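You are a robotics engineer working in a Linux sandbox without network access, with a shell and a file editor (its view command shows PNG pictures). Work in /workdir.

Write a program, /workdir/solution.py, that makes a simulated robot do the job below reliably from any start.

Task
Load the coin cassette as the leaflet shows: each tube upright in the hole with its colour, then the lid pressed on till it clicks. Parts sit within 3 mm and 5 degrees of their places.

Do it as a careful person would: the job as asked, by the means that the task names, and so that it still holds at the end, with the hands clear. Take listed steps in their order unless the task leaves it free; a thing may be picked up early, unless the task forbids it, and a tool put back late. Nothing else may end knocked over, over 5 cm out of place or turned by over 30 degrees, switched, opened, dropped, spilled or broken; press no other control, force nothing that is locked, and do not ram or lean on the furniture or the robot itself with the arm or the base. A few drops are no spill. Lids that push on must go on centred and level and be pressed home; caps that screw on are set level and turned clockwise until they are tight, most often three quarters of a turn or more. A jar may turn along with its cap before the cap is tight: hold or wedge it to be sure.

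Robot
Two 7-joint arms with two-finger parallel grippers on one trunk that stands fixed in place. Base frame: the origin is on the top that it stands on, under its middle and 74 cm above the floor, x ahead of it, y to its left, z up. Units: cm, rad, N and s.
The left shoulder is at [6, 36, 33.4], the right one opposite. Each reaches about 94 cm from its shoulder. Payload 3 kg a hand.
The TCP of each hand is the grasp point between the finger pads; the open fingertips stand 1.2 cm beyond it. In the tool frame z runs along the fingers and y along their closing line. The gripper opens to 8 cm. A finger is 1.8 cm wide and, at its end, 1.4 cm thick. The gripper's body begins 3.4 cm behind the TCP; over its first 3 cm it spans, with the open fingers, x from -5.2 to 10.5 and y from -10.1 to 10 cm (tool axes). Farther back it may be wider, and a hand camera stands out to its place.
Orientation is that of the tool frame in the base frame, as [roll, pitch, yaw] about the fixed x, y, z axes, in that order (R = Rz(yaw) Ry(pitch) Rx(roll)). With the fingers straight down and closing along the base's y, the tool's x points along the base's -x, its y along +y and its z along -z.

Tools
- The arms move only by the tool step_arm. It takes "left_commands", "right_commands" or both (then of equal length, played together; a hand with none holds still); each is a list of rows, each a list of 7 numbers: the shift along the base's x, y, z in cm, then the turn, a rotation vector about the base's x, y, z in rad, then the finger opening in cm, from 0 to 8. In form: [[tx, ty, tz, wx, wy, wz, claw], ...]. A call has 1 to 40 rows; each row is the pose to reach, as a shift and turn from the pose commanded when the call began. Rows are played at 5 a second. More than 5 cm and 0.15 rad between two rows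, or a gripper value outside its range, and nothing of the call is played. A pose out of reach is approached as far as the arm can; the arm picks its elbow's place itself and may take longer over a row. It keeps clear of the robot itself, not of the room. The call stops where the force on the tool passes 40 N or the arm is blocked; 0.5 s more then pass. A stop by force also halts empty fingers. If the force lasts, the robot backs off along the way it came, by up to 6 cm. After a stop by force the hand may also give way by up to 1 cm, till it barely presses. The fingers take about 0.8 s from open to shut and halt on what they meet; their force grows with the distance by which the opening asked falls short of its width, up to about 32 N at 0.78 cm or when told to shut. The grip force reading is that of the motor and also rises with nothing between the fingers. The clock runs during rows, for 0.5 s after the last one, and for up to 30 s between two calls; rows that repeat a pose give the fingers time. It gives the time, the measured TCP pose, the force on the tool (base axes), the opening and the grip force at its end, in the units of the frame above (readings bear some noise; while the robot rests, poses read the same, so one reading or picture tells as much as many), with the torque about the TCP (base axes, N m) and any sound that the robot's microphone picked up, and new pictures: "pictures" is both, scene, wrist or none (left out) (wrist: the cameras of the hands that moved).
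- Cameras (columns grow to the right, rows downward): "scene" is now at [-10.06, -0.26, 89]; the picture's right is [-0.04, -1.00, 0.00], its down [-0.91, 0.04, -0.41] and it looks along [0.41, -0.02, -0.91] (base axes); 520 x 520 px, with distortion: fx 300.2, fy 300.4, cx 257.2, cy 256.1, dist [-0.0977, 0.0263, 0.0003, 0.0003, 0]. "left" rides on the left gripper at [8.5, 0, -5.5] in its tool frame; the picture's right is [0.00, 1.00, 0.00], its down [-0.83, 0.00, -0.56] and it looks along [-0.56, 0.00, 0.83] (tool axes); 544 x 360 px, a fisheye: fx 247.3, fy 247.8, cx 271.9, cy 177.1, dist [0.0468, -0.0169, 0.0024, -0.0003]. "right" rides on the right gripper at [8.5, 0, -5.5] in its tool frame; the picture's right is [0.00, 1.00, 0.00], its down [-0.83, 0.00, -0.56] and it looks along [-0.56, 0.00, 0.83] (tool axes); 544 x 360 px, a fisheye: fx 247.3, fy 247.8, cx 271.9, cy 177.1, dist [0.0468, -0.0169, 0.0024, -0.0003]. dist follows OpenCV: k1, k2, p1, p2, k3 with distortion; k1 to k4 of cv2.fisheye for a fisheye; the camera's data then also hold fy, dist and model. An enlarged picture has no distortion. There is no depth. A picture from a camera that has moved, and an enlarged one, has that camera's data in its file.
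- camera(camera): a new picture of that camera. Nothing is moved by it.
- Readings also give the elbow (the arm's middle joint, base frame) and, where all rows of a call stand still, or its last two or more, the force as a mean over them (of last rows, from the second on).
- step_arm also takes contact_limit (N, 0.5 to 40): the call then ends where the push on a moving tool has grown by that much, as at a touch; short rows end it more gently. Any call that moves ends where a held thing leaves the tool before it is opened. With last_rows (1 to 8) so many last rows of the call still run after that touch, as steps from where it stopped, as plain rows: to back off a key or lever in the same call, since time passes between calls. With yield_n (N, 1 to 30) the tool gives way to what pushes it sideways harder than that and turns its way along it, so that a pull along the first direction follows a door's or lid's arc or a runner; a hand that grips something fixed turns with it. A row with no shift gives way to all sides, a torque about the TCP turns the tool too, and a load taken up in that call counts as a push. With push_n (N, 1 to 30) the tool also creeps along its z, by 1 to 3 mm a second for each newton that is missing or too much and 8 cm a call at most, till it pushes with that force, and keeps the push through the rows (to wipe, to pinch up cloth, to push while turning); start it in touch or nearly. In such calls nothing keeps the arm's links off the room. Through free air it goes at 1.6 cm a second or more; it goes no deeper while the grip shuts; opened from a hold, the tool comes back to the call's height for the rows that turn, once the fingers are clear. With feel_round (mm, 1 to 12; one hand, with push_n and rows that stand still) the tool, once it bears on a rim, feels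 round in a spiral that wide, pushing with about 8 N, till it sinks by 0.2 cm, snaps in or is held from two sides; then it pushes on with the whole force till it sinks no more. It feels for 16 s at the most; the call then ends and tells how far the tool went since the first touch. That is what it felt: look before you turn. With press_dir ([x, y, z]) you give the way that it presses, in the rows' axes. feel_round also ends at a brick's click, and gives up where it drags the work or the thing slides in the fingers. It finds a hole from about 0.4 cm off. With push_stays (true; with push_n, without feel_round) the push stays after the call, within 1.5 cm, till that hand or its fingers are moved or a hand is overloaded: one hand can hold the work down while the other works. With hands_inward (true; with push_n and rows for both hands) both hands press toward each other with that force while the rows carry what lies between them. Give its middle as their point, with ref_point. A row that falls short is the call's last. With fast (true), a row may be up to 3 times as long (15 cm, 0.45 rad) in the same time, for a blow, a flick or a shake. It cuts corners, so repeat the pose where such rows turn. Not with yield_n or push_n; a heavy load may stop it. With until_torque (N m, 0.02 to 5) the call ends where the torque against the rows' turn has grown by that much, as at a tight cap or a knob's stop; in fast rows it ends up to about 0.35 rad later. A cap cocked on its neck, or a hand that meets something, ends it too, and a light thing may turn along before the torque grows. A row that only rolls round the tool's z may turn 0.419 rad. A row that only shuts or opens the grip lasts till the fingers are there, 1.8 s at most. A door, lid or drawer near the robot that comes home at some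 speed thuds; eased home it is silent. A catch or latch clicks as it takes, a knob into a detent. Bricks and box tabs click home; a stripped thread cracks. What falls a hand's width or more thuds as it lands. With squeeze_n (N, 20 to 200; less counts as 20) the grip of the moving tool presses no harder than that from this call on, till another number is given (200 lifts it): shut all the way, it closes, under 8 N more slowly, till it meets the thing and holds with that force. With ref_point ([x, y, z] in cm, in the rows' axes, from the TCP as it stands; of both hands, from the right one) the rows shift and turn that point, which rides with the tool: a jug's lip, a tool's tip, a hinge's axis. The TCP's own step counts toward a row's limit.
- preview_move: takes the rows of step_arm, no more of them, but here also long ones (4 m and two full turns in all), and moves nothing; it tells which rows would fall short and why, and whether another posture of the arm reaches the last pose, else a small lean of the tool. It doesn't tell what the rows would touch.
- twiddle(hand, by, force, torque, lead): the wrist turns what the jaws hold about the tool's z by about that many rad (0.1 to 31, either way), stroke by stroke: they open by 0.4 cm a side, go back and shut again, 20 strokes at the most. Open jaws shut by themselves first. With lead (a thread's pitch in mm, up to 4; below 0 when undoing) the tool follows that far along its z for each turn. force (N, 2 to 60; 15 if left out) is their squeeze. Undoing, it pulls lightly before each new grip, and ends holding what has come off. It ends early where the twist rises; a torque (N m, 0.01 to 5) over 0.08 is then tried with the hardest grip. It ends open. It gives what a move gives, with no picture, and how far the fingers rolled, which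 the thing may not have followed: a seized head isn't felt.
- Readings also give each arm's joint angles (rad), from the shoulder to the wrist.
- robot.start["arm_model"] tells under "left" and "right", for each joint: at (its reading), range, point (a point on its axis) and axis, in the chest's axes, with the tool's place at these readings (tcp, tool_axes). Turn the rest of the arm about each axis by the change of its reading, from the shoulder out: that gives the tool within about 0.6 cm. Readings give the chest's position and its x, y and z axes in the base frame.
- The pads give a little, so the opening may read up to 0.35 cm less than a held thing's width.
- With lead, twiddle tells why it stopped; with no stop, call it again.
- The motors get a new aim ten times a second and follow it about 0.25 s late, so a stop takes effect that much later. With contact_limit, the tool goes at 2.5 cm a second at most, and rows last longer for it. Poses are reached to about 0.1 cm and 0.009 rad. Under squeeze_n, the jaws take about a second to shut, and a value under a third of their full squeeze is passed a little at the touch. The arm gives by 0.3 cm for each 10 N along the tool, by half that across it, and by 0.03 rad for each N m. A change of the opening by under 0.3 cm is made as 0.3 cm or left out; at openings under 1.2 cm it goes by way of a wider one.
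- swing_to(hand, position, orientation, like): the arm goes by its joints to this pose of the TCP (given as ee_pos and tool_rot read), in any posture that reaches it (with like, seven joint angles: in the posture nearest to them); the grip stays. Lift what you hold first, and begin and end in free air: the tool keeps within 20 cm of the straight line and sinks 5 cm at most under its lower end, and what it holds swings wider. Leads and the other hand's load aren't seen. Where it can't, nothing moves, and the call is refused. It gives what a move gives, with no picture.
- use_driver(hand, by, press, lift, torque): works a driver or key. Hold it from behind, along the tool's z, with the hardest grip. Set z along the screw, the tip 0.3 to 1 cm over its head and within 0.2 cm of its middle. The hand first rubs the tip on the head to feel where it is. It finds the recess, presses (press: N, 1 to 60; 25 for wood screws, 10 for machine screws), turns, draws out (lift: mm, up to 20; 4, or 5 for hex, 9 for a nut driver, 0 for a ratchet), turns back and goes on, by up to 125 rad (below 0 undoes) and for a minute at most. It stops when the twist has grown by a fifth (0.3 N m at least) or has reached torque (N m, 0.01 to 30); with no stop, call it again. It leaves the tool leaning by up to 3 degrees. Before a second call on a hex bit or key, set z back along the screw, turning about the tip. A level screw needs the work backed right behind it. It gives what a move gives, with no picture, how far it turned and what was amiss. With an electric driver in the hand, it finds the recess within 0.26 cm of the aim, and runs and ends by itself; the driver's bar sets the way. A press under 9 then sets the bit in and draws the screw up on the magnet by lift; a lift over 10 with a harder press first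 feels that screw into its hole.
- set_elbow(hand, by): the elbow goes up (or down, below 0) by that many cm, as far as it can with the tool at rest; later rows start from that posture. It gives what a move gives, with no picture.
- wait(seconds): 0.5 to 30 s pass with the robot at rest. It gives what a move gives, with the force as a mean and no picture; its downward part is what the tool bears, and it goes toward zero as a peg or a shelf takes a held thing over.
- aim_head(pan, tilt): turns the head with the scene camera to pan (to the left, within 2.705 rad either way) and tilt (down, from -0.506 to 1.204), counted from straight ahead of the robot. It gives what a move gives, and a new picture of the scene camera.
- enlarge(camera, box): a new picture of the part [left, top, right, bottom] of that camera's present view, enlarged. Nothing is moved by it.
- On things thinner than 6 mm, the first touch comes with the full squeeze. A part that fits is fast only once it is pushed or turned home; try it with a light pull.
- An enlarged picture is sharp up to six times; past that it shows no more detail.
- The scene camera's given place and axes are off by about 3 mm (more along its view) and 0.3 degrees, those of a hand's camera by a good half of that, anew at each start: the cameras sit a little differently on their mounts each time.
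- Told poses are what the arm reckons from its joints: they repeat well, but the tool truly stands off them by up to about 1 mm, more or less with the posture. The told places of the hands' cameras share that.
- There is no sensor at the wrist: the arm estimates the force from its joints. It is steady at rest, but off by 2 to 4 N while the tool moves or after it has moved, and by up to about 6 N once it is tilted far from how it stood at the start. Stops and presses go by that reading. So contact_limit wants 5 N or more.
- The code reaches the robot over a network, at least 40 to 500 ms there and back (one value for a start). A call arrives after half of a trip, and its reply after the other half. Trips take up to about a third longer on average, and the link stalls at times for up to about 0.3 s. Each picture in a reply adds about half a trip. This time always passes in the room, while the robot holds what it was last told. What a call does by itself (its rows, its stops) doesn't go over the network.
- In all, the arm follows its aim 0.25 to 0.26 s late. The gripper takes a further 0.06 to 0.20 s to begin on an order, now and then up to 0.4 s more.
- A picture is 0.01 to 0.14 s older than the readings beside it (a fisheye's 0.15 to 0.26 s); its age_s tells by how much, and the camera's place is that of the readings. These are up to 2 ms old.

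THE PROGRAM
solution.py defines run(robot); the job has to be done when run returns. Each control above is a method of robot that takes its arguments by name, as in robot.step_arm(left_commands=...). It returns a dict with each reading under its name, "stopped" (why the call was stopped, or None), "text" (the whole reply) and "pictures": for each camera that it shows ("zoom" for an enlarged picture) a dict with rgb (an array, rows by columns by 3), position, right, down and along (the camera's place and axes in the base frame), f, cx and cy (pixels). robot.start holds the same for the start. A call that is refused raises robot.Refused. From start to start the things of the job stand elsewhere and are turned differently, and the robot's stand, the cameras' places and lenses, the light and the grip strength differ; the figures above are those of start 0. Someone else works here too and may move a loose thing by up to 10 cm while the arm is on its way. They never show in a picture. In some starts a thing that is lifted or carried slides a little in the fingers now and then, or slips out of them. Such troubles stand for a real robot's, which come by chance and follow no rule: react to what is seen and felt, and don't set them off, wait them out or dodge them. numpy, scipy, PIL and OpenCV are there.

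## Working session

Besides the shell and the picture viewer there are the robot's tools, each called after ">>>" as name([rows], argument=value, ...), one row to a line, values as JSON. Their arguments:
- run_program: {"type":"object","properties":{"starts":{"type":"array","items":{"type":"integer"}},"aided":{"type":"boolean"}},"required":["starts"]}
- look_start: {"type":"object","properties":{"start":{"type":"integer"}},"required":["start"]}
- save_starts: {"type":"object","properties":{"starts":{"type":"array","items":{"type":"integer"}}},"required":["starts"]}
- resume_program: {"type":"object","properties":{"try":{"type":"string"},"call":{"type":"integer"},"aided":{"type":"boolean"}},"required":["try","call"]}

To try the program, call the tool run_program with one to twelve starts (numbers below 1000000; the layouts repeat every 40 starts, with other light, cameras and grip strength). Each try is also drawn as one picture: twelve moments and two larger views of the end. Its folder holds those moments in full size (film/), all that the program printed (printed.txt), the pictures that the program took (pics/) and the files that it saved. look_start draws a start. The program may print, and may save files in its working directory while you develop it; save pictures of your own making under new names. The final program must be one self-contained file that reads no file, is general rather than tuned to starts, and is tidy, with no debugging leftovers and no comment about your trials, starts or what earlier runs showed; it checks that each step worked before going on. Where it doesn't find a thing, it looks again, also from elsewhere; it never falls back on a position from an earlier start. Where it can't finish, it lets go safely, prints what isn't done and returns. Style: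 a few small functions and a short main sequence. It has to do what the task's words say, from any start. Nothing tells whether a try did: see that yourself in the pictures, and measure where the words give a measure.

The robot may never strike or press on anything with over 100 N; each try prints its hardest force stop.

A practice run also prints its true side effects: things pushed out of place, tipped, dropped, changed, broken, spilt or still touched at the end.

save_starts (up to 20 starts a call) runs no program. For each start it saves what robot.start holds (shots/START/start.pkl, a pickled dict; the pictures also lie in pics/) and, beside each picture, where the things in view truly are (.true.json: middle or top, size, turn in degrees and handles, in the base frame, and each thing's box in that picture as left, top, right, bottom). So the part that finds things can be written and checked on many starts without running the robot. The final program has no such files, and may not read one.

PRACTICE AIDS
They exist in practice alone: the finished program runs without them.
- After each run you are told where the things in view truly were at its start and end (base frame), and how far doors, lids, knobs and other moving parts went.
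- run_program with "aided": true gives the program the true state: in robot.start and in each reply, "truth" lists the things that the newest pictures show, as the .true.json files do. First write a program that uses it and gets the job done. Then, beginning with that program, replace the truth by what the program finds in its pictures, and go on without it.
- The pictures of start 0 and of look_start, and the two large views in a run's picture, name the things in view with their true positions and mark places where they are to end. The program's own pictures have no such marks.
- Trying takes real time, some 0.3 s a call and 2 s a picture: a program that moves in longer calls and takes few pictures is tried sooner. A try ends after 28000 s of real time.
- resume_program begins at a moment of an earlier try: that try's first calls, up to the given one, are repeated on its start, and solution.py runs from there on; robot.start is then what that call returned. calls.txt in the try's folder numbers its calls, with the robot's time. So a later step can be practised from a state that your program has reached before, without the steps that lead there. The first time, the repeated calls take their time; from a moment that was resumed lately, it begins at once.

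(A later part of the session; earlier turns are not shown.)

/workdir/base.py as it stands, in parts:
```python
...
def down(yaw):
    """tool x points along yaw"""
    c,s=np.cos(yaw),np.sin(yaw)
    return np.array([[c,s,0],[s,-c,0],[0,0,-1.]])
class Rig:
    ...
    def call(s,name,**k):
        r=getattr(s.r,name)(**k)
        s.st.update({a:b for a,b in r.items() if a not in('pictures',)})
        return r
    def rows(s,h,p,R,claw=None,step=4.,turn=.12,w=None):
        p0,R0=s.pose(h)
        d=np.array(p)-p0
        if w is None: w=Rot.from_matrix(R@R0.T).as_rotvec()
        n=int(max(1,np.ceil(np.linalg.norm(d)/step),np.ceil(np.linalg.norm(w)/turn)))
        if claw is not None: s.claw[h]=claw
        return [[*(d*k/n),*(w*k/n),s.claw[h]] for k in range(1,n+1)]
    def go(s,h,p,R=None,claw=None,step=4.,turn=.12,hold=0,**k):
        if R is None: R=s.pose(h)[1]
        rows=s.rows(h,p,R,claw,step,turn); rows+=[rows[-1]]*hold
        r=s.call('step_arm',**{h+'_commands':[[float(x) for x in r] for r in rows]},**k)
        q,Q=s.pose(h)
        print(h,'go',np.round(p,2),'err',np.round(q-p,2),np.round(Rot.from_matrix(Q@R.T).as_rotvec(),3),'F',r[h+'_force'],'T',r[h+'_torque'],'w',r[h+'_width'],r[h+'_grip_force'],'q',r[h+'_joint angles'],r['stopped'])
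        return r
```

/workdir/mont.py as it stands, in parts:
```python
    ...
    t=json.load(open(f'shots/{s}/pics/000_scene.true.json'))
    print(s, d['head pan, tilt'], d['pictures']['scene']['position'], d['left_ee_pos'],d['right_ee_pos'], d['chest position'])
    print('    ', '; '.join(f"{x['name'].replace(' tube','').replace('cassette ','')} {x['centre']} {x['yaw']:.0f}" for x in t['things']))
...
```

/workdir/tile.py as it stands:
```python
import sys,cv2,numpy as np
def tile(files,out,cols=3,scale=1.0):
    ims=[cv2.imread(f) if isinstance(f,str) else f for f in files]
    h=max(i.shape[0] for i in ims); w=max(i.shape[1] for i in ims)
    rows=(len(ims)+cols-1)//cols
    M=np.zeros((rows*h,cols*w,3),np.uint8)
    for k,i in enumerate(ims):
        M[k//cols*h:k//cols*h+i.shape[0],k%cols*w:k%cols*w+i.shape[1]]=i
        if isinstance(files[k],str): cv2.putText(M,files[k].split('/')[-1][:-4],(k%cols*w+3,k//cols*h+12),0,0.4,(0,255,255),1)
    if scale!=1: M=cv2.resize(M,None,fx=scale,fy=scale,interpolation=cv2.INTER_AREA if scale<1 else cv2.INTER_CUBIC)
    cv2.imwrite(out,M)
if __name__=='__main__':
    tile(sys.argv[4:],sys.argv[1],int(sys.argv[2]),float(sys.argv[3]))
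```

View /workdir/v/a.png

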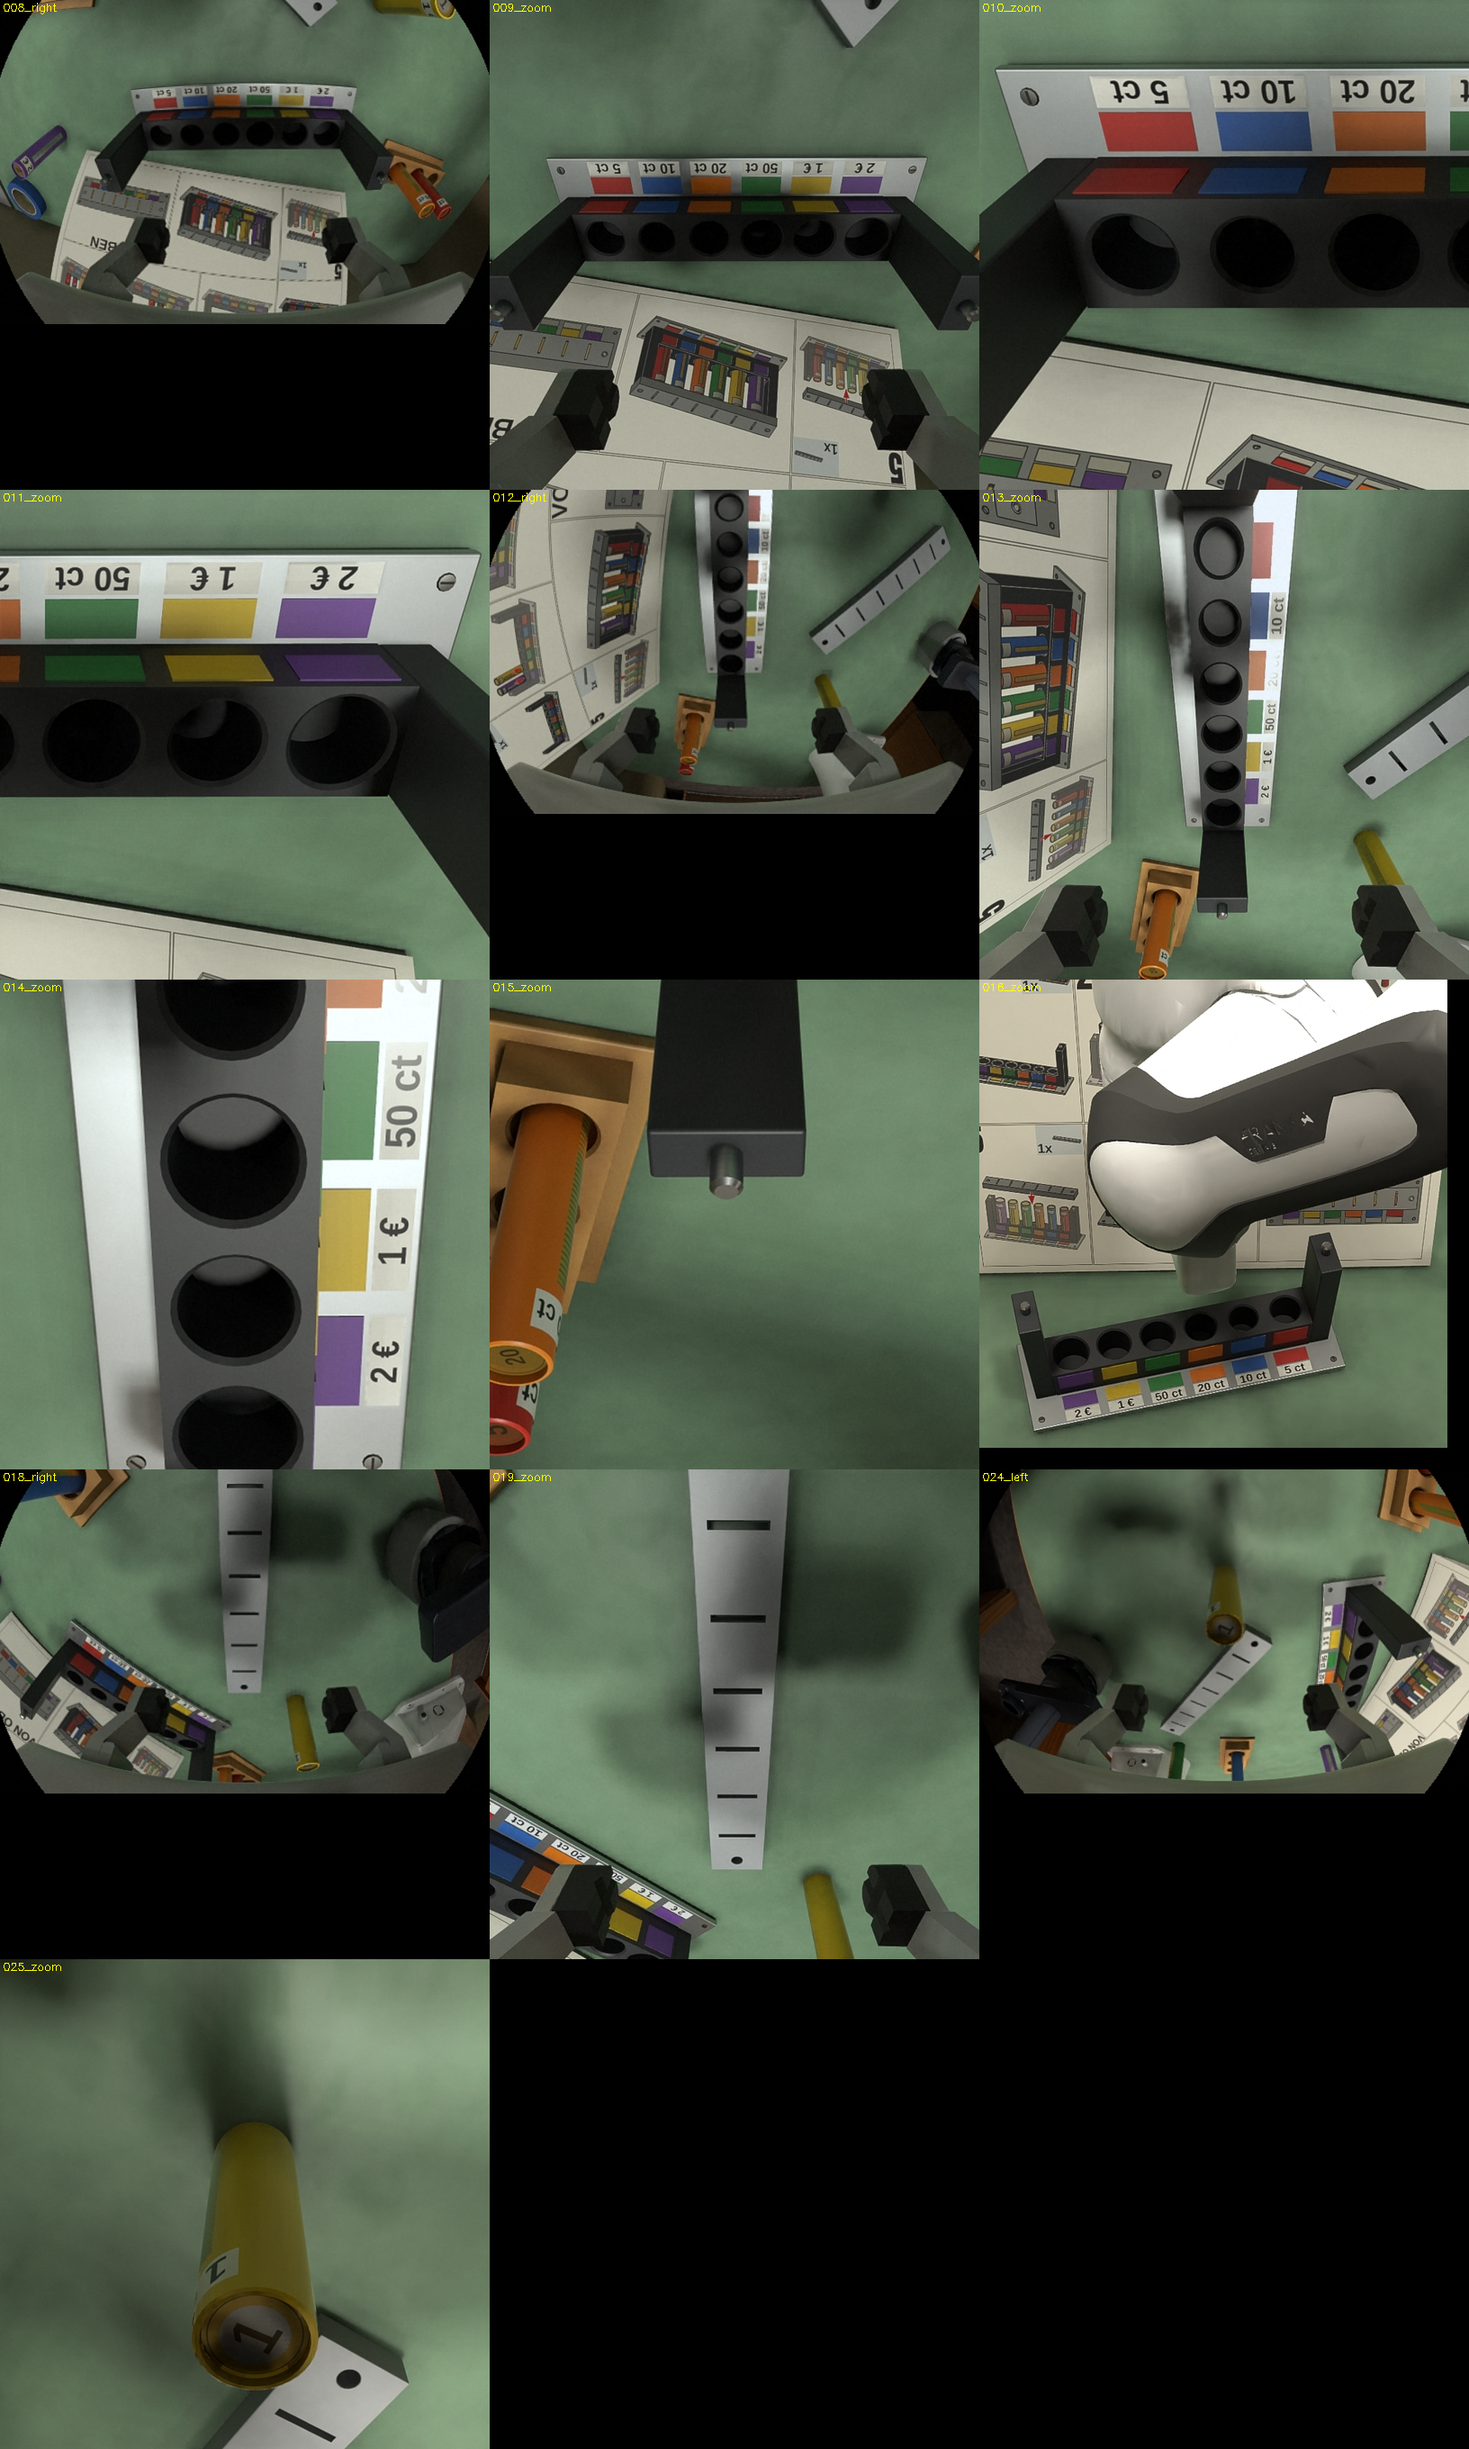

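View /workdir/runs/005_start0/film.png

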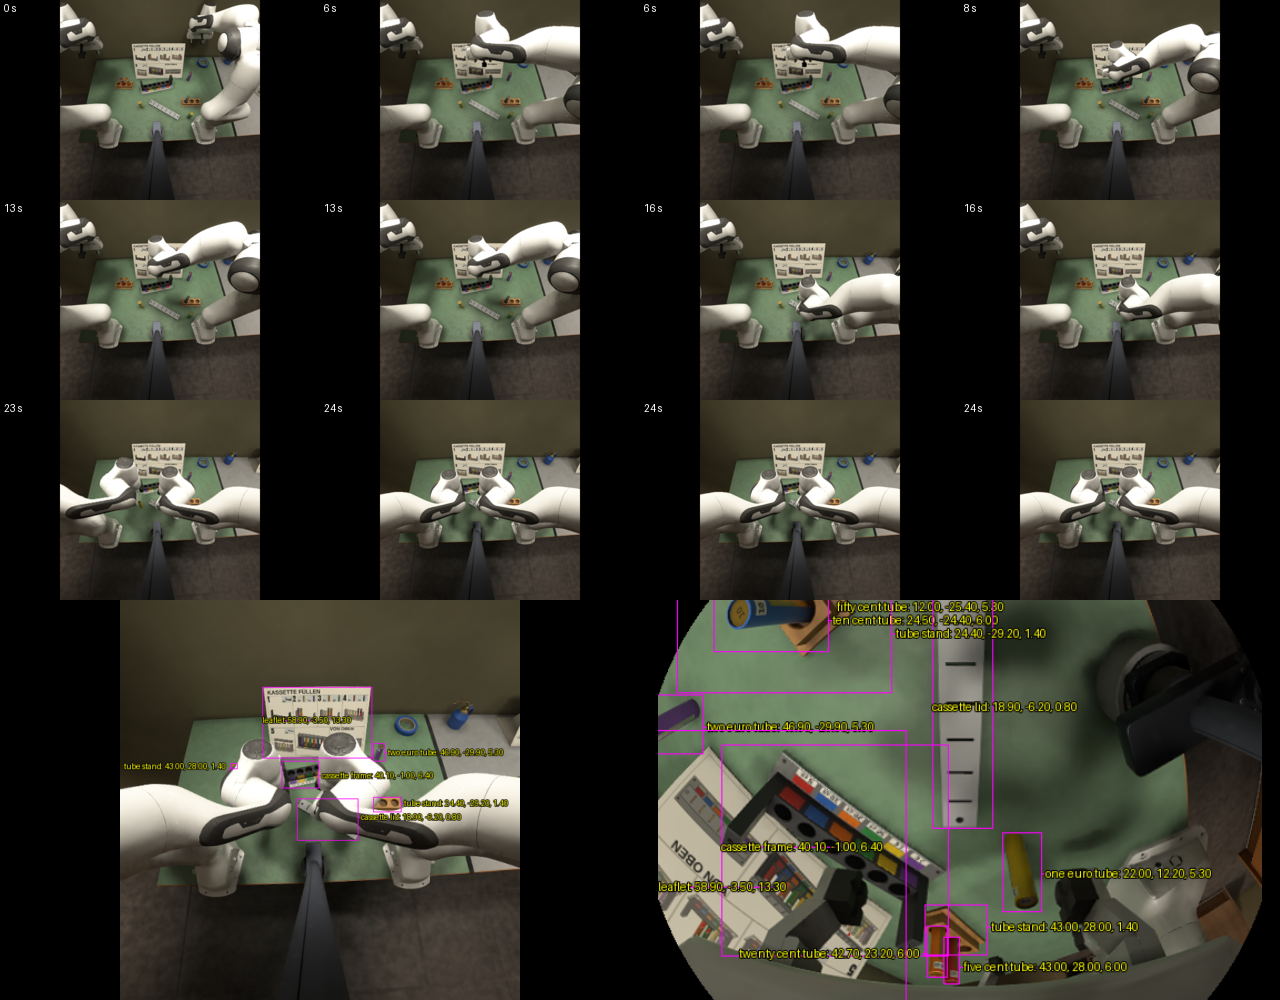

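```bash
cd /workdir; cat > cam.py <<'E'
import numpy as np, json, cv2
def load(path):
    d=json.load(open(path.replace('.png','.json')))
    d={k:(np.array(v) if isinstance(v,list) else v) for k,v in d.items()}
    d['rgb']=cv2.imread(path)[:,:,::-1].copy()
    return d
def proj(p,X):
    X=np.asarray(X,float); A=np.array([p['right'],p['down'],p['along']])
    c=(X-p['position'])@A.T
    x,y,z=c[...,0],c[...,1],c[...,2]
    m=p.get('model'); k=p.get('dist')
    if m=='fisheye':
        r=np.hypot(x,y)+1e-9; t=np.arctan2(r,z); td=t*(1+k[0]*t**2+k[1]*t**4+k[2]*t**6+k[3]*t**8)
        u,v=x/r*td,y/r*td
    else:
        u,v=x/z,y/z
        if m=='radial':
            r2=u*u+v*v; g=1+k[0]*r2+k[1]*r2**2+k[4]*r2**3
            u,v=u*g+2*k[2]*u*v+k[3]*(r2+2*u*u), v*g+k[2]*(r2+2*v*v)+2*k[3]*u*v
    return np.stack([p['f']*u+p['cx'],p.get('fy',p['f'])*v+p['cy']],-1)
def ray(p,uv):
    A=np.array([p['right'],p['down'],p['along']])
    d=np.array([(uv[0]-p['cx'])/p['f'],(uv[1]-p['cy'])/p['f'],1])@A
    return d/np.linalg.norm(d)
def tri(obs):
    A=np.zeros((3,3));b=np.zeros(3)
    for p,uv in obs:
        d=ray(p,uv);M=np.eye(3)-np.outer(d,d);A+=M;b+=M@p['position']
    X=np.linalg.solve(A,b)
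    return X,[np.round(proj(p,X)-uv,1) for p,uv in obs]
def rect(p,pose,z,xr,yr,res):
    x,y,a=pose;c,s=np.cos(a),np.sin(a)
    U,V=np.meshgrid(np.arange(xr[0],xr[1],res),np.arange(yr[1],yr[0],-res))
    X=np.stack([x+c*U-s*V,y+s*U+c*V,U*0+z],-1)
    uv=proj(p,X).astype(np.float32)
    return cv2.remap(p['rgb'],uv[...,0],uv[...,1],cv2.INTER_LINEAR)
def grid(im,xr,yr,res):
    im=np.ascontiguousarray(im)
    for u in range(int(np.ceil(xr[0])),int(xr[1])+1):
        X=int(round((u-xr[0])/res)); im[::4,min(X,im.shape[1]-1)]=(0,255,255); cv2.putText(im,str(u),(X+2,10),0,0.35,(255,255,0))
    for v in range(int(np.ceil(yr[0])),int(yr[1])+1):
        Y=int(round((yr[1]-v)/res)); im[min(Y,im.shape[0]-1),::4]=(0,255,255); cv2.putText(im,str(v),(2,Y-2),0,0.35,(255,255,0))
    return im
E
python3 - <<'E'
from cam import *
D='runs/005_start0/pics/'
pose=(40.1,-1,np.radians(-79))
out=[]
for n,z in(('009',0.5),('013',0.5),('009',3.5),('013',3.5)):
    p=load(D+n+'_zoom.png'); xr=(-15,15);yr=(-5,5) if z<1 else (-2,4)
    im=rect(p,pose,z,xr,yr,0.025); im=(255*(im/255.)**0.6).astype(np.uint8)
    out.append(grid(im,xr,yr,0.025))
cv2.imwrite('v/a.png',np.vstack(out)[:,:,::-1])
E
```

```text
(no output)
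```

View /workdir/v/a.png

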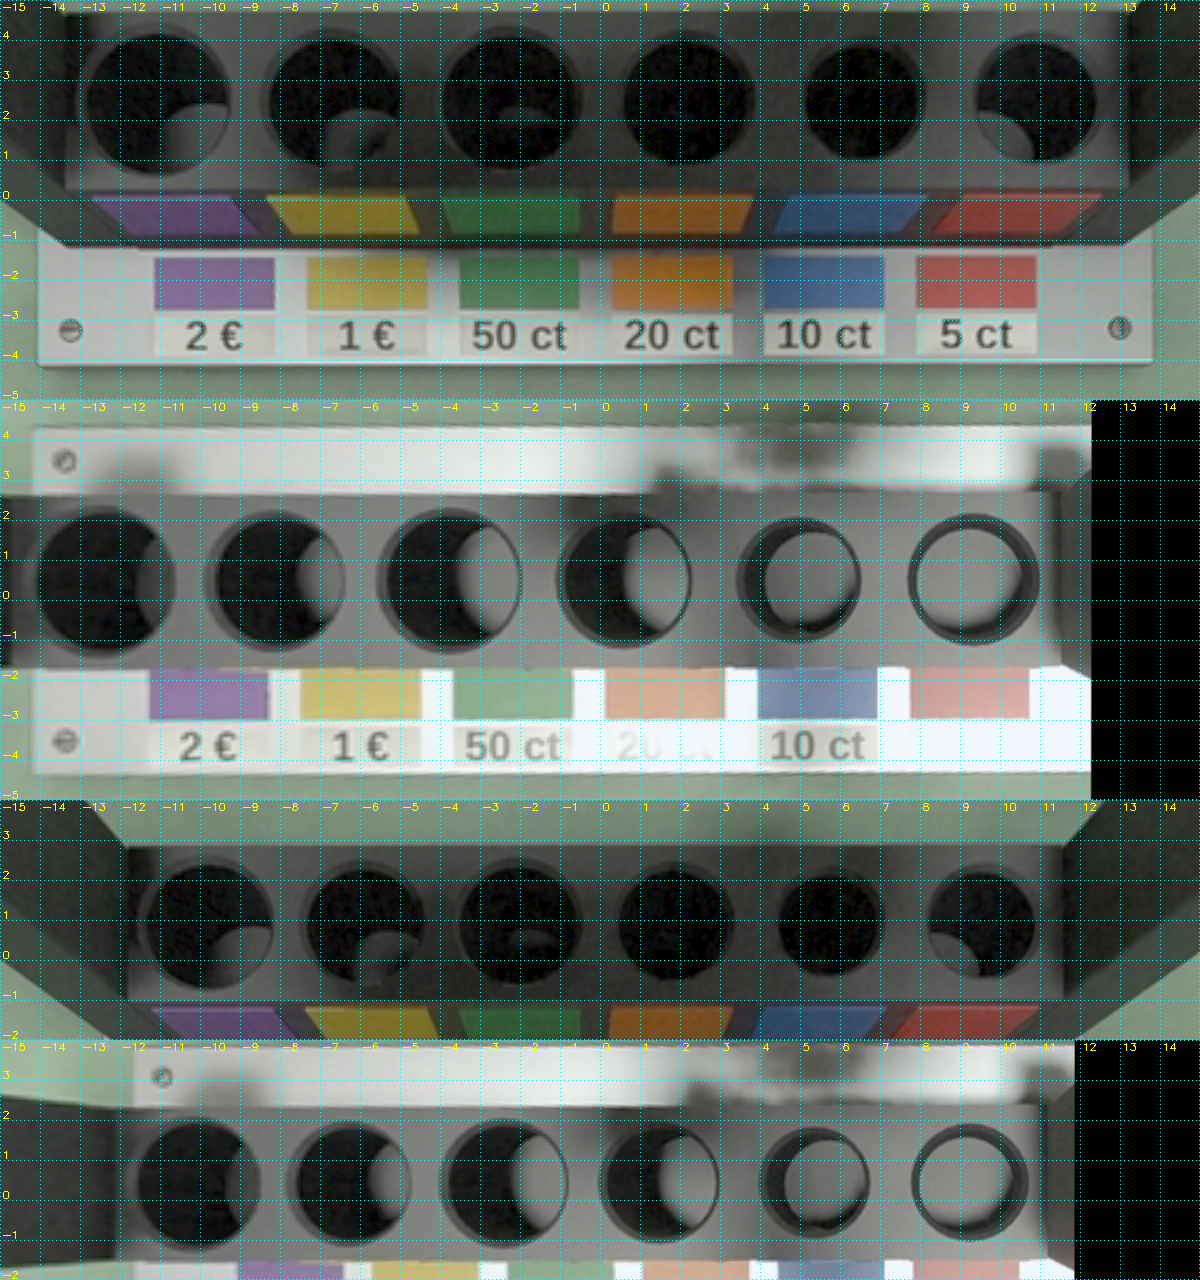

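```bash
cd /workdir; python3 - <<'E'
import json,glob,collections
S=collections.defaultdict(set)
for s in range(30):
    seen=set()
    for f in glob.glob(f'shots/{s}/pics/*.true.json'):
        for t in json.load(open(f))['things']:
            S[t['name']].add((tuple(t['size']),t['tilt'],tuple(t['foot_top_z'])))
            k=(t['name'],tuple(t['centre']))
            if k not in seen and (t['tilt'] or t['name'] in('masking tape','oil can') and s<8): print(s,t['name'],t['centre'],t['yaw'],t['tilt'])
            seen.add(k)
for k,v in S.items(): print(k,v)
E
cat > exp2.py <<'E'
import time
def pv(g,h,poses):
    p0,R0=g.pose(h); rows=[]
    for p,R in poses:
        rows.append([float(x) for x in (*(np.array(p)-p0),*Rot.from_matrix(R@R0.T).as_rotvec(),8)])
    t=time.time()
    return g.r.preview_move(**{h+'_commands':rows})['text'],time.time()-t
def run(robot):
    g=Rig(robot)
    g.go('right',[60,-36,42]); g.go('left',[48,42,42])
    g.go('right',[35,-70,45],down(np.radians(130)))
    g.go('left',[35,70,45],down(np.radians(-130)),pictures='scene')
    for pan,tilt in((1.3,0.6),(-1.3,0.6),(0,0.5),(0,1.15)):
        g.call('aim_head',pan=pan,tilt=tilt)
    g.go('right',[6,-80,45],down(np.radians(90)),pictures='scene')
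    g.go('left',[40,20,35],down(np.radians(150)))
    for xy in((12,-25.4),(10.2,-24),(1.1,-16),(5.2,-14.6),(18.8,-39),(20.3,-44.7),(18.4,-35.6),(22.1,-33.4),(28.4,-49.1)):
        for yaw in(45,90,135,180,225,270):
            R=down(np.radians(yaw))
            print('L',xy,yaw,*pv(g,'left',[([30,-5,30],R),([*xy,22],R),([*xy,9.3],R)]))
    g.go('left',[35,70,45],down(np.radians(-130)))
    g.go('right',[35,-70,45],down(np.radians(130)))
    g.go('right',[45,-36,35],down(np.radians(180)))
    for xy in((18.8,-39),(20.3,-44.7),(22.1,-33.4),(26,-36),(28.4,-49.1),(31,-36),(34,-36)):
        for yaw in(0.1,90,180,270):
            R=down(np.radians(yaw))
            print('R',xy,yaw,*pv(g,'right',[([45,-36,30],R),([*xy,22],R),([*xy,9.3],R)]))
E
cat base.py exp2.py > solution.py
```

```text
0 masking tape [65.8, -48.0, 1.3] -90.0 0
0 oil can [66.8, -72.0, 9.3] -70.0 0
4 one euro tube [51.3, 12.7, 1.4] -122.0 90
13 two euro tube [43.8, -30.1, 1.4] 118.0 90
14 two euro tube [26.6, -21.3, 1.4] 87.0 90
24 one euro tube [8.3, 11.3, 1.4] 63.0 90
25 fifty cent tube [27.9, -44.2, 1.4] 154.0 90
cassette frame {((28.0, 8.8, 12.8), 0, (0.0, 12.9))}
two euro tube {((2.9, 2.9, 10.5), 0, (0.0, 10.5)), ((2.9, 2.9, 10.5), 0, (0.7, 11.2)), ((2.9, 2.9, 10.5), 90, (-0.3, 3.2))}
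one euro tube {((2.7, 2.7, 10.5), 0, (0.0, 10.5)), ((2.7, 2.7, 10.5), 90, (-0.3, 3.0)), ((2.7, 2.7, 10.5), 90, (-0.5, 3.2))}
fifty cent tube {((2.8, 2.8, 10.5), 90, (-0.6, 3.3)), ((2.8, 2.8, 10.5), 0, (0.0, 10.5))}
twenty cent tube {((2.6, 2.6, 10.5), 0, (0.7, 11.2))}
ten cent tube {((2.3, 2.3, 10.5), 0, (0.7, 11.2))}
five cent tube {((2.5, 2.5, 10.5), 0, (0.7, 11.2))}
cassette lid {((26.8, 4.2, 1.6), 0, (0.0, 1.6))}
masking tape {((11.2, 11.2, 2.5), 0, (0.0, 2.5))}
tube stand {((16.0, 7.2, 2.7), 0, (0.0, 2.7))}
leaflet {((42.0, 19.3, 26.5), 0, (0.0, 26.5))}
oil can {((18.6, 7.8, 18.6), 0, (0.0, 18.6))}
```

>>> run_program(starts=[0])

```text
start 0: the program ran to its end; ended at 40 s after 95 calls; force stops 0; side effects: none; picture: runs/006_start0/film.png
truly, at the start (base frame, cm): cassette frame middle [40.1, -1.0, 6.4], turned -79.0 degrees; two euro tube middle [46.9, -29.9, 5.3], turned 19.0 degrees; one euro tube middle [22.0, 12.2, 5.3], turned 63.0 degrees; fifty cent tube middle [12.0, -25.4, 5.3], turned 38.0 degrees; twenty cent tube middle [42.7, 23.2, 6.0], turned -66.0 degrees; ten cent tube middle [24.5, -24.4, 6.0], turned -101.0 degrees; five cent tube middle [43.0, 28.0, 6.0], turned -77.0 degrees; cassette lid middle [18.9, -6.2, 0.8], turned -123.0 degrees; masking tape middle [65.8, -48.0, 1.3], turned -90.0 degrees; tube stand middle [43.0, 28.0, 1.4], turned -94.0 degrees; leaflet middle [58.9, -3.5, 13.3], turned -91.0 degrees; oil can middle [66.8, -72.0, 9.3], turned -70.0 degrees
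truly, at the end (base frame, cm): cassette frame middle [40.1, -1.0, 6.4], turned -79.0 degrees; two euro tube middle [46.9, -29.9, 5.3], turned 19.0 degrees; one euro tube middle [22.0, 12.2, 5.3], turned 63.0 degrees; fifty cent tube middle [12.0, -25.4, 5.3], turned 38.0 degrees; twenty cent tube middle [42.7, 23.2, 6.0], turned -66.0 degrees; ten cent tube middle [24.5, -24.4, 6.0], turned -101.0 degrees; five cent tube middle [43.0, 28.0, 6.0], turned -77.0 degrees; cassette lid middle [18.9, -6.2, 0.8], turned -123.0 degrees; tube stand middle [24.4, -29.2, 1.4], turned -92.0 degrees; masking tape middle [65.8, -48.0, 1.3], turned -90.0 degrees; leaflet middle [58.9, -3.5, 13.3], turned -91.0 degrees
houlder); short by 0.2 cm and 0.07 rad; another posture of the arm reaches the last pose) 0.399949312210083
R (26, -36) 90 right hand would fall short: row 2, 3 (row 2: the arm would meet the robot's body; short by 4.6 cm and 0.0 rad; no clear posture reaches the last pose from here; it does with the tool turned by [0.0, 0.262, 0.0] rad about the base axes) 0.3362295627593994
R (26, -36) 180 right hand would fall short: row 2, 3 (row 2: the arm would meet the robot's body; short by 3.9 cm and 0.0 rad; no clear posture reaches the last pose from here; it does with the tool turned by [-0.192, 0.192, 0.0] rad about the base axes) 0.2098984718322754
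R (26, -36) 270 right hand would fall short: row 2, 3 (row 2: the arm would meet the robot's body; short by 3.5 cm and 0.0 rad; no clear posture reaches the last pose from here; it does with the tool turned by [-0.192, 0.192, 0.0] rad about the base axes) 0.3374624252319336
R (28.4, -49.1) 0.1 right hand would fall short: row 1 (row 1: joint 2, 7 at its end (1 is at the shoulder); short by 0.2 cm and 0.07 rad; another posture of the arm reaches the last pose) 0.37792515754699707
R (28.4, -49.1) 90 every row is in reach 0.10979104042053223
R (28.4, -49.1) 180 every row is in reach 0.2506723403930664
R (28.4, -49.1) 270 every row is in reach 0.36319994926452637
R (31, -36) 0.1 right hand would fall short: row 1, 2, 3 (row 1: joint 2, 7 at its end (1 is at the shoulder); short by 0.2 cm and 0.07 rad; another posture of the arm reaches the last pose) 0.39043307304382324
R (31, -36) 90 right hand would fall short: row 3 (row 3: the arm would meet the robot's body; short by 12.7 cm and 0.0 rad; another posture of the arm reaches the last pose) 0.3294692039489746
R (31, -36) 180 right hand would fall short: row 3 (row 3: the arm would meet the robot's body; short by 11.9 cm and 0.0 rad; another posture of the arm reaches the last pose) 0.42275166511535645
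R (31, -36) 270 right hand would fall short: row 3 (row 3: the arm would meet the robot's body; short by 11.9 cm and 0.0 rad; another posture of the arm reaches the last pose) 0.33151936531066895
R (34, -36) 0.1 right hand would fall short: row 1, 2, 3 (row 1: joint 2, 7 at its end (1 is at the shoulder); short by 0.2 cm and 0.07 rad; another posture of the arm reaches the last pose) 0.3622756004333496
R (34, -36) 90 every row is in reach 0.10985064506530762
R (34, -36) 180 every row is in reach 0.2034909725189209
R (34, -36) 270 every row is in reach 0.3233768939971924
```

```bash
cd /workdir; R=$(ls -d runs/* | tail -1); sed -e 's/hand would fall short: //; s/the arm would meet //g; s/short by //g; s/no clear posture reaches the last pose from here/NOPOST/; s/every row is in reach/OK/' $R/printed.txt | cut -c1-230; python3 tile.py v/a.png 3 0.8 $(ls $R/pics/*scene.png | tail -n +2)
```

```text
right go [ 60 -36  42] err [0.03 0.01 0.09] [-0.    -0.002  0.   ] F [-1.1, 0.6, 0.2] T [-0.21, -0.05, -0.06] w 8.0 0.0 q [0.014, -0.072, -0.012, 1.923, -0.002, 1.286, 0.0] None
left go [48 42 42] err [ 0.01  0.   -0.02] [ 0.    -0.002  0.   ] F [0.1, 1.1, 1.6] T [-0.23, -0.05, -0.1] w 8.0 0.1 q [-0.119, -0.428, -0.019, 2.283, -0.009, 1.283, -0.134] None
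right go [ 35 -70  45] err [ 0.01 -0.03  0.06] [ 0.002 -0.003 -0.002] F [0.1, 0.9, 0.0] T [-0.21, 0.03, 0.06] w 8.0 0.0 q [-0.401, -0.391, -0.391, 2.142, -0.145, 1.367, 0.138] None
left go [35 70 45] err [-0.03  0.13 -0.08] [-0.001  0.003 -0.   ] F [-1.2, -0.6, 1.0] T [0.1, -0.29, 0.04] w 8.0 0.1 q [-0.485, -0.377, -0.321, 2.143, -0.12, 1.361, 0.112] None
right go [  6 -80  45] err [-0.05  0.05 -0.08] [-0.002 -0.     0.003] F [0.3, 0.0, 0.6] T [-0.16, 0.15, 0.04] w 8.0 0.1 q [-0.763, -0.506, -0.654, 2.159, -0.305, 1.403, 0.267] None
left go [40 20 35] err [-0.02  0.   -0.01] [-0.004  0.     0.   ] F [-0.1, 1.8, 0.4] T [-0.18, 0.04, 0.02] w 8.0 0.0 q [0.202, -0.564, 0.213, 2.562, 0.129, 1.136, -0.195] None
L (12, -25.4) 45 left row 2, 3 (row 2: the other arm; 8.7 cm and 0.0 rad; NOPOST) 0.38437914848327637
L (12, -25.4) 90 left row 2, 3 (row 2: the other arm; 8.3 cm and 0.0 rad; NOPOST) 0.3325364589691162
L (12, -25.4) 135 left row 2, 3 (row 2: the other arm; 14.2 cm and 0.0 rad; NOPOST) 0.3117249011993408
L (12, -25.4) 180 left row 2, 3 (row 2: the other arm; 11.4 cm and 0.0 rad; NOPOST) 0.3220806121826172
L (12, -25.4) 225 left row 2, 3 (row 2: joint 7 at its end (1 is at the shoulder); 15.1 cm and 0.0 rad; NOPOST) 0.3129727840423584
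L (12, -25.4) 270 left row 2, 3 (row 2: the robot's body; 20.7 cm and 0.0 rad; NOPOST) 0.35149049758911133
L (10.2, -24) 45 left row 2, 3 (row 2: the other arm; 8.5 cm and 0.0 rad; NOPOST; it does with the tool turned by [-0.524, 0.0, 0.0] rad about the base axes) 0.37751221656799316
L (10.2, -24) 90 left row 2, 3 (row 2: the other arm; 8.3 cm and 0.0 rad; NOPOST; it does with the tool turned by [-0.524, 0.0, 0.0] rad about the base axes) 0.3272848129272461
L (10.2, -24) 135 left row 2, 3 (row 2: the other arm; 13.8 cm and 0.0 rad; NOPOST) 0.29735636711120605
L (10.2, -24) 180 left row 2, 3 (row 2: the other arm; 12.1 cm and 0.0 rad; NOPOST) 0.30542469024658203
L (10.2, -24) 225 left row 2, 3 (row 2: the other arm; 15.2 cm and 0.0 rad; NOPOST; it does with the tool turned by [-0.524, 0.0, 0.0] rad about the base axes) 0.2732827663421631
L (10.2, -24) 270 left row 2, 3 (row 2: the robot's body; 20.7 cm and 0.0 rad; NOPOST) 0.3351750373840332
L (1.1, -16) 45 left row 2, 3 (row 2: the other arm; 5.8 cm and 0.0 rad; another posture of the arm reaches the last pose) 0.3957548141479492
L (1.1, -16) 90 left row 2, 3 (row 2: the robot's body; 5.1 cm and 0.0 rad; another posture of the arm reaches the last pose) 0.36005496978759766
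L (1.1, -16) 135 left row 2 (row 2: the robot's body; 5.0 cm and 0.0 rad; another posture of the arm reaches the last pose) 0.31177711486816406
L (1.1, -16) 180 left row 2, 3 (row 2: the other arm; 12.3 cm and 0.0 rad; another posture of the arm reaches the last pose) 0.3024861812591553
L (1.1, -16) 225 left row 2, 3 (row 2: the robot's body; 8.8 cm and 0.0 rad; another posture of the arm reaches the last pose) 0.34378910064697266
L (1.1, -16) 270 left row 2, 3 (row 2: the robot's body; 23.8 cm and 0.0 rad; NOPOST; it does with the tool turned by [-0.262, 0.0, 0.0] rad about the base axes) 0.6510815620422363
L (5.2, -14.6) 45 left row 2 (row 2: the other arm; 1.6 cm and 0.0 rad; another posture of the arm reaches the last pose) 0.3774280548095703
L (5.2, -14.6) 90 OK 0.2963433265686035
L (5.2, -14.6) 135 OK 0.28286004066467285
L (5.2, -14.6) 180 left row 2, 3 (row 2: the other arm; 8.0 cm and 0.0 rad; another posture of the arm reaches the last pose) 0.30338335037231445
L (5.2, -14.6) 225 left row 2, 3 (row 2: the robot's body; 4.6 cm and 0.0 rad; another posture of the arm reaches the last pose) 0.31252312660217285
L (5.2, -14.6) 270 left row 2, 3 (row 2: the robot's body; 19.5 cm and 0.0 rad; another posture of the arm reaches the last pose) 0.33380603790283203
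L (18.8, -39) 45 left row 2, 3 (row 2: the other arm; 12.5 cm and 0.0 rad; NOPOST) 0.3688082695007324
L (18.8, -39) 90 left row 2, 3 (row 2: the other arm; 18.5 cm and 0.0 rad; NOPOST) 0.34680724143981934
L (18.8, -39) 135 left row 2, 3 (row 2: the other arm; 20.9 cm and 0.0 rad; NOPOST) 0.3334691524505615
L (18.8, -39) 180 left row 2, 3 (row 2: the other arm; 18.6 cm and 0.0 rad; NOPOST) 0.33022475242614746
L (18.8, -39) 225 left row 2, 3 (row 2: the other arm; 21.8 cm and 0.0 rad; NOPOST) 0.3227660655975342
L (18.8, -39) 270 left row 2, 3 (row 2: the robot's body; 28.8 cm and 0.0 rad; NOPOST) 0.3345000743865967
L (20.3, -44.7) 45 left row 2, 3 (row 2: the other arm; 15.6 cm and 0.0 rad; NOPOST) 0.3797423839569092
L (20.3, -44.7) 90 left row 2, 3 (row 2: the other arm; 23.0 cm and 0.0 rad; NOPOST) 0.3402271270751953
L (20.3, -44.7) 135 left row 2, 3 (row 2: the other arm; 23.7 cm and 0.0 rad; NOPOST) 0.3260984420776367
L (20.3, -44.7) 180 left row 2, 3 (row 2: the other arm; 23.4 cm and 0.0 rad; NOPOST) 0.33545589447021484
L (20.3, -44.7) 225 left row 2, 3 (row 2: the other arm; 25.6 cm and 0.0 rad; NOPOST) 0.3319723606109619
L (20.3, -44.7) 270 left row 2, 3 (row 2: the robot's body; 33.5 cm and 0.0 rad; NOPOST) 0.3507802486419678
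L (18.4, -35.6) 45 left row 2, 3 (row 2: the other arm; 11.6 cm and 0.0 rad; NOPOST) 0.3722391128540039
L (18.4, -35.6) 90 left row 2, 3 (row 2: the other arm; 15.6 cm and 0.0 rad; NOPOST) 0.34244608879089355
L (18.4, -35.6) 135 left row 2, 3 (row 2: the other arm; 18.5 cm and 0.0 rad; NOPOST) 0.3215658664703369
L (18.4, -35.6) 180 left row 2, 3 (row 2: the other arm; 15.3 cm and 0.0 rad; NOPOST) 0.3222463130950928
L (18.4, -35.6) 225 left row 2, 3 (row 2: the other arm; 19.1 cm and 0.0 rad; NOPOST) 0.3192298412322998
L (18.4, -35.6) 270 left row 2, 3 (row 2: the robot's body; 25.9 cm and 0.0 rad; NOPOST) 0.3337709903717041
L (22.1, -33.4) 45 left row 2, 3 (row 2: the other arm; 5.0 cm and 0.0 rad; NOPOST; it does with the tool turned by [-0.262, 0.0, 0.0] rad about the base axes) 0.39285969734191895
L (22.1, -33.4) 90 left row 2, 3 (row 2: the other arm; 11.7 cm and 0.0 rad; NOPOST; it does with the tool turned by [0.0, 0.524, 0.0] rad about the base axes) 0.34682798385620117
L (22.1, -33.4) 135 left row 2, 3 (row 2: the other arm; 13.4 cm and 0.0 rad; NOPOST; it does with the tool turned by [0.0, 0.524, 0.0] rad about the base axes) 0.32901525497436523
L (22.1, -33.4) 180 left row 2, 3 (row 2: the other arm; 11.6 cm and 0.0 rad; NOPOST; it does with the tool turned by [-0.367, 0.367, 0.0] rad about the base axes) 0.31919217109680176
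L (22.1, -33.4) 225 left row 2, 3 (row 2: the other arm; 14.3 cm and 0.0 rad; NOPOST; it does with the tool turned by [0.0, 0.524, 0.0] rad about the base axes) 0.31981396675109863
L (22.1, -33.4) 270 left row 2, 3 (row 2: the robot's body; 22.5 cm and 0.0 rad; NOPOST; it does with the tool turned by [0.0, 0.524, 0.0] rad about the base axes) 0.3645641803741455
L (28.4, -49.1) 45 left row 2, 3 (row 2: the other arm; 10.0 cm and 0.0 rad; NOPOST) 0.3919086456298828
L (28.4, -49.1) 90 left row 2, 3 (row 2: the other arm; 9.5 cm and 0.0 rad; NOPOST) 0.33644533157348633
L (28.4, -49.1) 135 left row 2, 3 (row 2: the other arm; 8.9 cm and 0.0 rad; NOPOST) 0.32735490798950195
L (28.4, -49.1) 180 left row 2, 3 (row 2: the other arm; 8.9 cm and 0.0 rad; NOPOST) 0.32394933700561523
L (28.4, -49.1) 225 left row 2, 3 (row 2: the other arm; 13.7 cm and 0.0 rad; NOPOST) 0.35254645347595215
L (28.4, -49.1) 270 left row 2, 3 (row 2: the robot's body; 36.0 cm and 0.0 rad; NOPOST) 0.37195897102355957
left go [35 70 45] err [ 0.03 -0.1   0.04] [ 0.003  0.004 -0.005] F [0.2, 0.5, -0.8] T [-0.11, 0.04, 0.01] w 8.0 0.0 q [-0.471, -0.384, -0.328, 2.145, -0.129, 1.363, 0.117] None
right go [ 35 -70  45] err [-0.02 -0.06  0.  ] [-0.004  0.004 -0.005] F [-0.6, 0.5, 0.5] T [-0.23, -0.21, -0.05] w 8.0 0.1 q [-0.426, -0.387, -0.368, 2.142, -0.145, 1.367, 0.138] None
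right go [ 45 -36  35] err [ 0.01  0.04 -0.05] [0.007 0.005 0.001] F [-1.2, -0.8, 0.0] T [-0.08, -0.15, 0.08] w 8.0 0.1 q [0.023, -0.497, -0.023, 2.522, -0.005, 1.122, 0.005] None
R (18.8, -39) 0.1 right row 1, 2, 3 (row 1: joint 2, 7 at its end (1 is at the shoulder); 0.2 cm and 0.07 rad; NOPOST) 0.6545348167419434
R (18.8, -39) 90 right row 2, 3 (row 2: the robot's body; 11.3 cm and 0.0 rad; NOPOST) 0.34868335723876953
R (18.8, -39) 180 right row 2, 3 (row 2: the robot's body; 10.9 cm and 0.0 rad; NOPOST) 0.22272014617919922
R (18.8, -39) 270 right row 2, 3 (row 2: the robot's body; 10.5 cm and 0.0 rad; NOPOST) 0.3589019775390625
R (20.3, -44.7) 0.1 right row 1, 2, 3 (row 1: joint 2, 7 at its end (1 is at the shoulder); 0.2 cm and 0.07 rad; NOPOST; it does with the tool turned by [0.262, 0.0, 0.0] rad about the base axes) 0.4395592212677002
R (20.3, -44.7) 90 right row 2, 3 (row 2: joint 4, 7 at its end (1 is at the shoulder); 8.6 cm and 0.0 rad; NOPOST; it does with the tool turned by [0.0, 0.262, 0.0] rad about the base axes) 0.3518531322479248
R (20.3, -44.7) 180 right row 2, 3 (row 2: the robot's body; 9.3 cm and 0.0 rad; NOPOST; it does with the tool turned by [-0.192, 0.192, 0.0] rad about the base axes) 0.21588802337646484
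R (20.3, -44.7) 270 right row 2, 3 (row 2: the robot's body; 8.9 cm and 0.0 rad; NOPOST; it does with the tool turned by [0.0, 0.262, 0.0] rad about the base axes) 0.3418915271759033
R (22.1, -33.4) 0.1 right row 1, 2, 3 (row 1: joint 2, 7 at its end (1 is at the shoulder); 0.2 cm and 0.07 rad; NOPOST; it does with the tool turned by [-0.262, 0.0, 0.0] rad about the base axes) 0.3949246406555176
R (22.1, -33.4) 90 right row 2, 3 (row 2: the robot's body; 7.5 cm and 0.0 rad; NOPOST; it does with the tool turned by [0.0, 0.524, 0.0] rad about the base axes) 0.31569933891296387
R (22.1, -33.4) 180 right row 2, 3 (row 2: the robot's body; 7.6 cm and 0.0 rad; NOPOST; it does with the tool turned by [-0.192, 0.192, 0.0] rad about the base axes) 0.19927191734313965
R (22.1, -33.4) 270 right row 2, 3 (row 2: joint 4 at its end (1 is at the shoulder); 7.0 cm and 0.0 rad; NOPOST; it does with the tool turned by [0.0, 0.524, 0.0] rad about the base axes) 0.3298306465148926
R (26, -36) 0.1 right row 1, 2, 3 (row 1: joint 2, 7 at its end (1 is at the shoulder); 0.2 cm and 0.07 rad; another posture of the arm reaches the last pose) 0.399949312210083
R (26, -36) 90 right row 2, 3 (row 2: the robot's body; 4.6 cm and 0.0 rad; NOPOST; it does with the tool turned by [0.0, 0.262, 0.0] rad about the base axes) 0.3362295627593994
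R (26, -36) 180 right row 2, 3 (row 2: the robot's body; 3.9 cm and 0.0 rad; NOPOST; it does with the tool turned by [-0.192, 0.192, 0.0] rad about the base axes) 0.2098984718322754
R (26, -36) 270 right row 2, 3 (row 2: the robot's body; 3.5 cm and 0.0 rad; NOPOST; it does with the tool turned by [-0.192, 0.192, 0.0] rad about the base axes) 0.3374624252319336
R (28.4, -49.1) 0.1 right row 1 (row 1: joint 2, 7 at its end (1 is at the shoulder); 0.2 cm and 0.07 rad; another posture of the arm reaches the last pose) 0.37792515754699707
R (28.4, -49.1) 90 OK 0.10979104042053223
R (28.4, -49.1) 180 OK 0.2506723403930664
R (28.4, -49.1) 270 OK 0.36319994926452637
R (31, -36) 0.1 right row 1, 2, 3 (row 1: joint 2, 7 at its end (1 is at the shoulder); 0.2 cm and 0.07 rad; another posture of the arm reaches the last pose) 0.39043307304382324
R (31, -36) 90 right row 3 (row 3: the robot's body; 12.7 cm and 0.0 rad; another posture of the arm reaches the last pose) 0.3294692039489746
R (31, -36) 180 right row 3 (row 3: the robot's body; 11.9 cm and 0.0 rad; another posture of the arm reaches the last pose) 0.42275166511535645
R (31, -36) 270 right row 3 (row 3: the robot's body; 11.9 cm and 0.0 rad; another posture of the arm reaches the last pose) 0.33151936531066895
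R (34, -36) 0.1 right row 1, 2, 3 (row 1: joint 2, 7 at its end (1 is at the shoulder); 0.2 cm and 0.07 rad; another posture of the arm reaches the last pose) 0.3622756004333496
R (34, -36) 90 OK 0.10985064506530762
R (34, -36) 180 OK 0.2034909725189209
R (34, -36) 270 OK 0.3233768939971924
```

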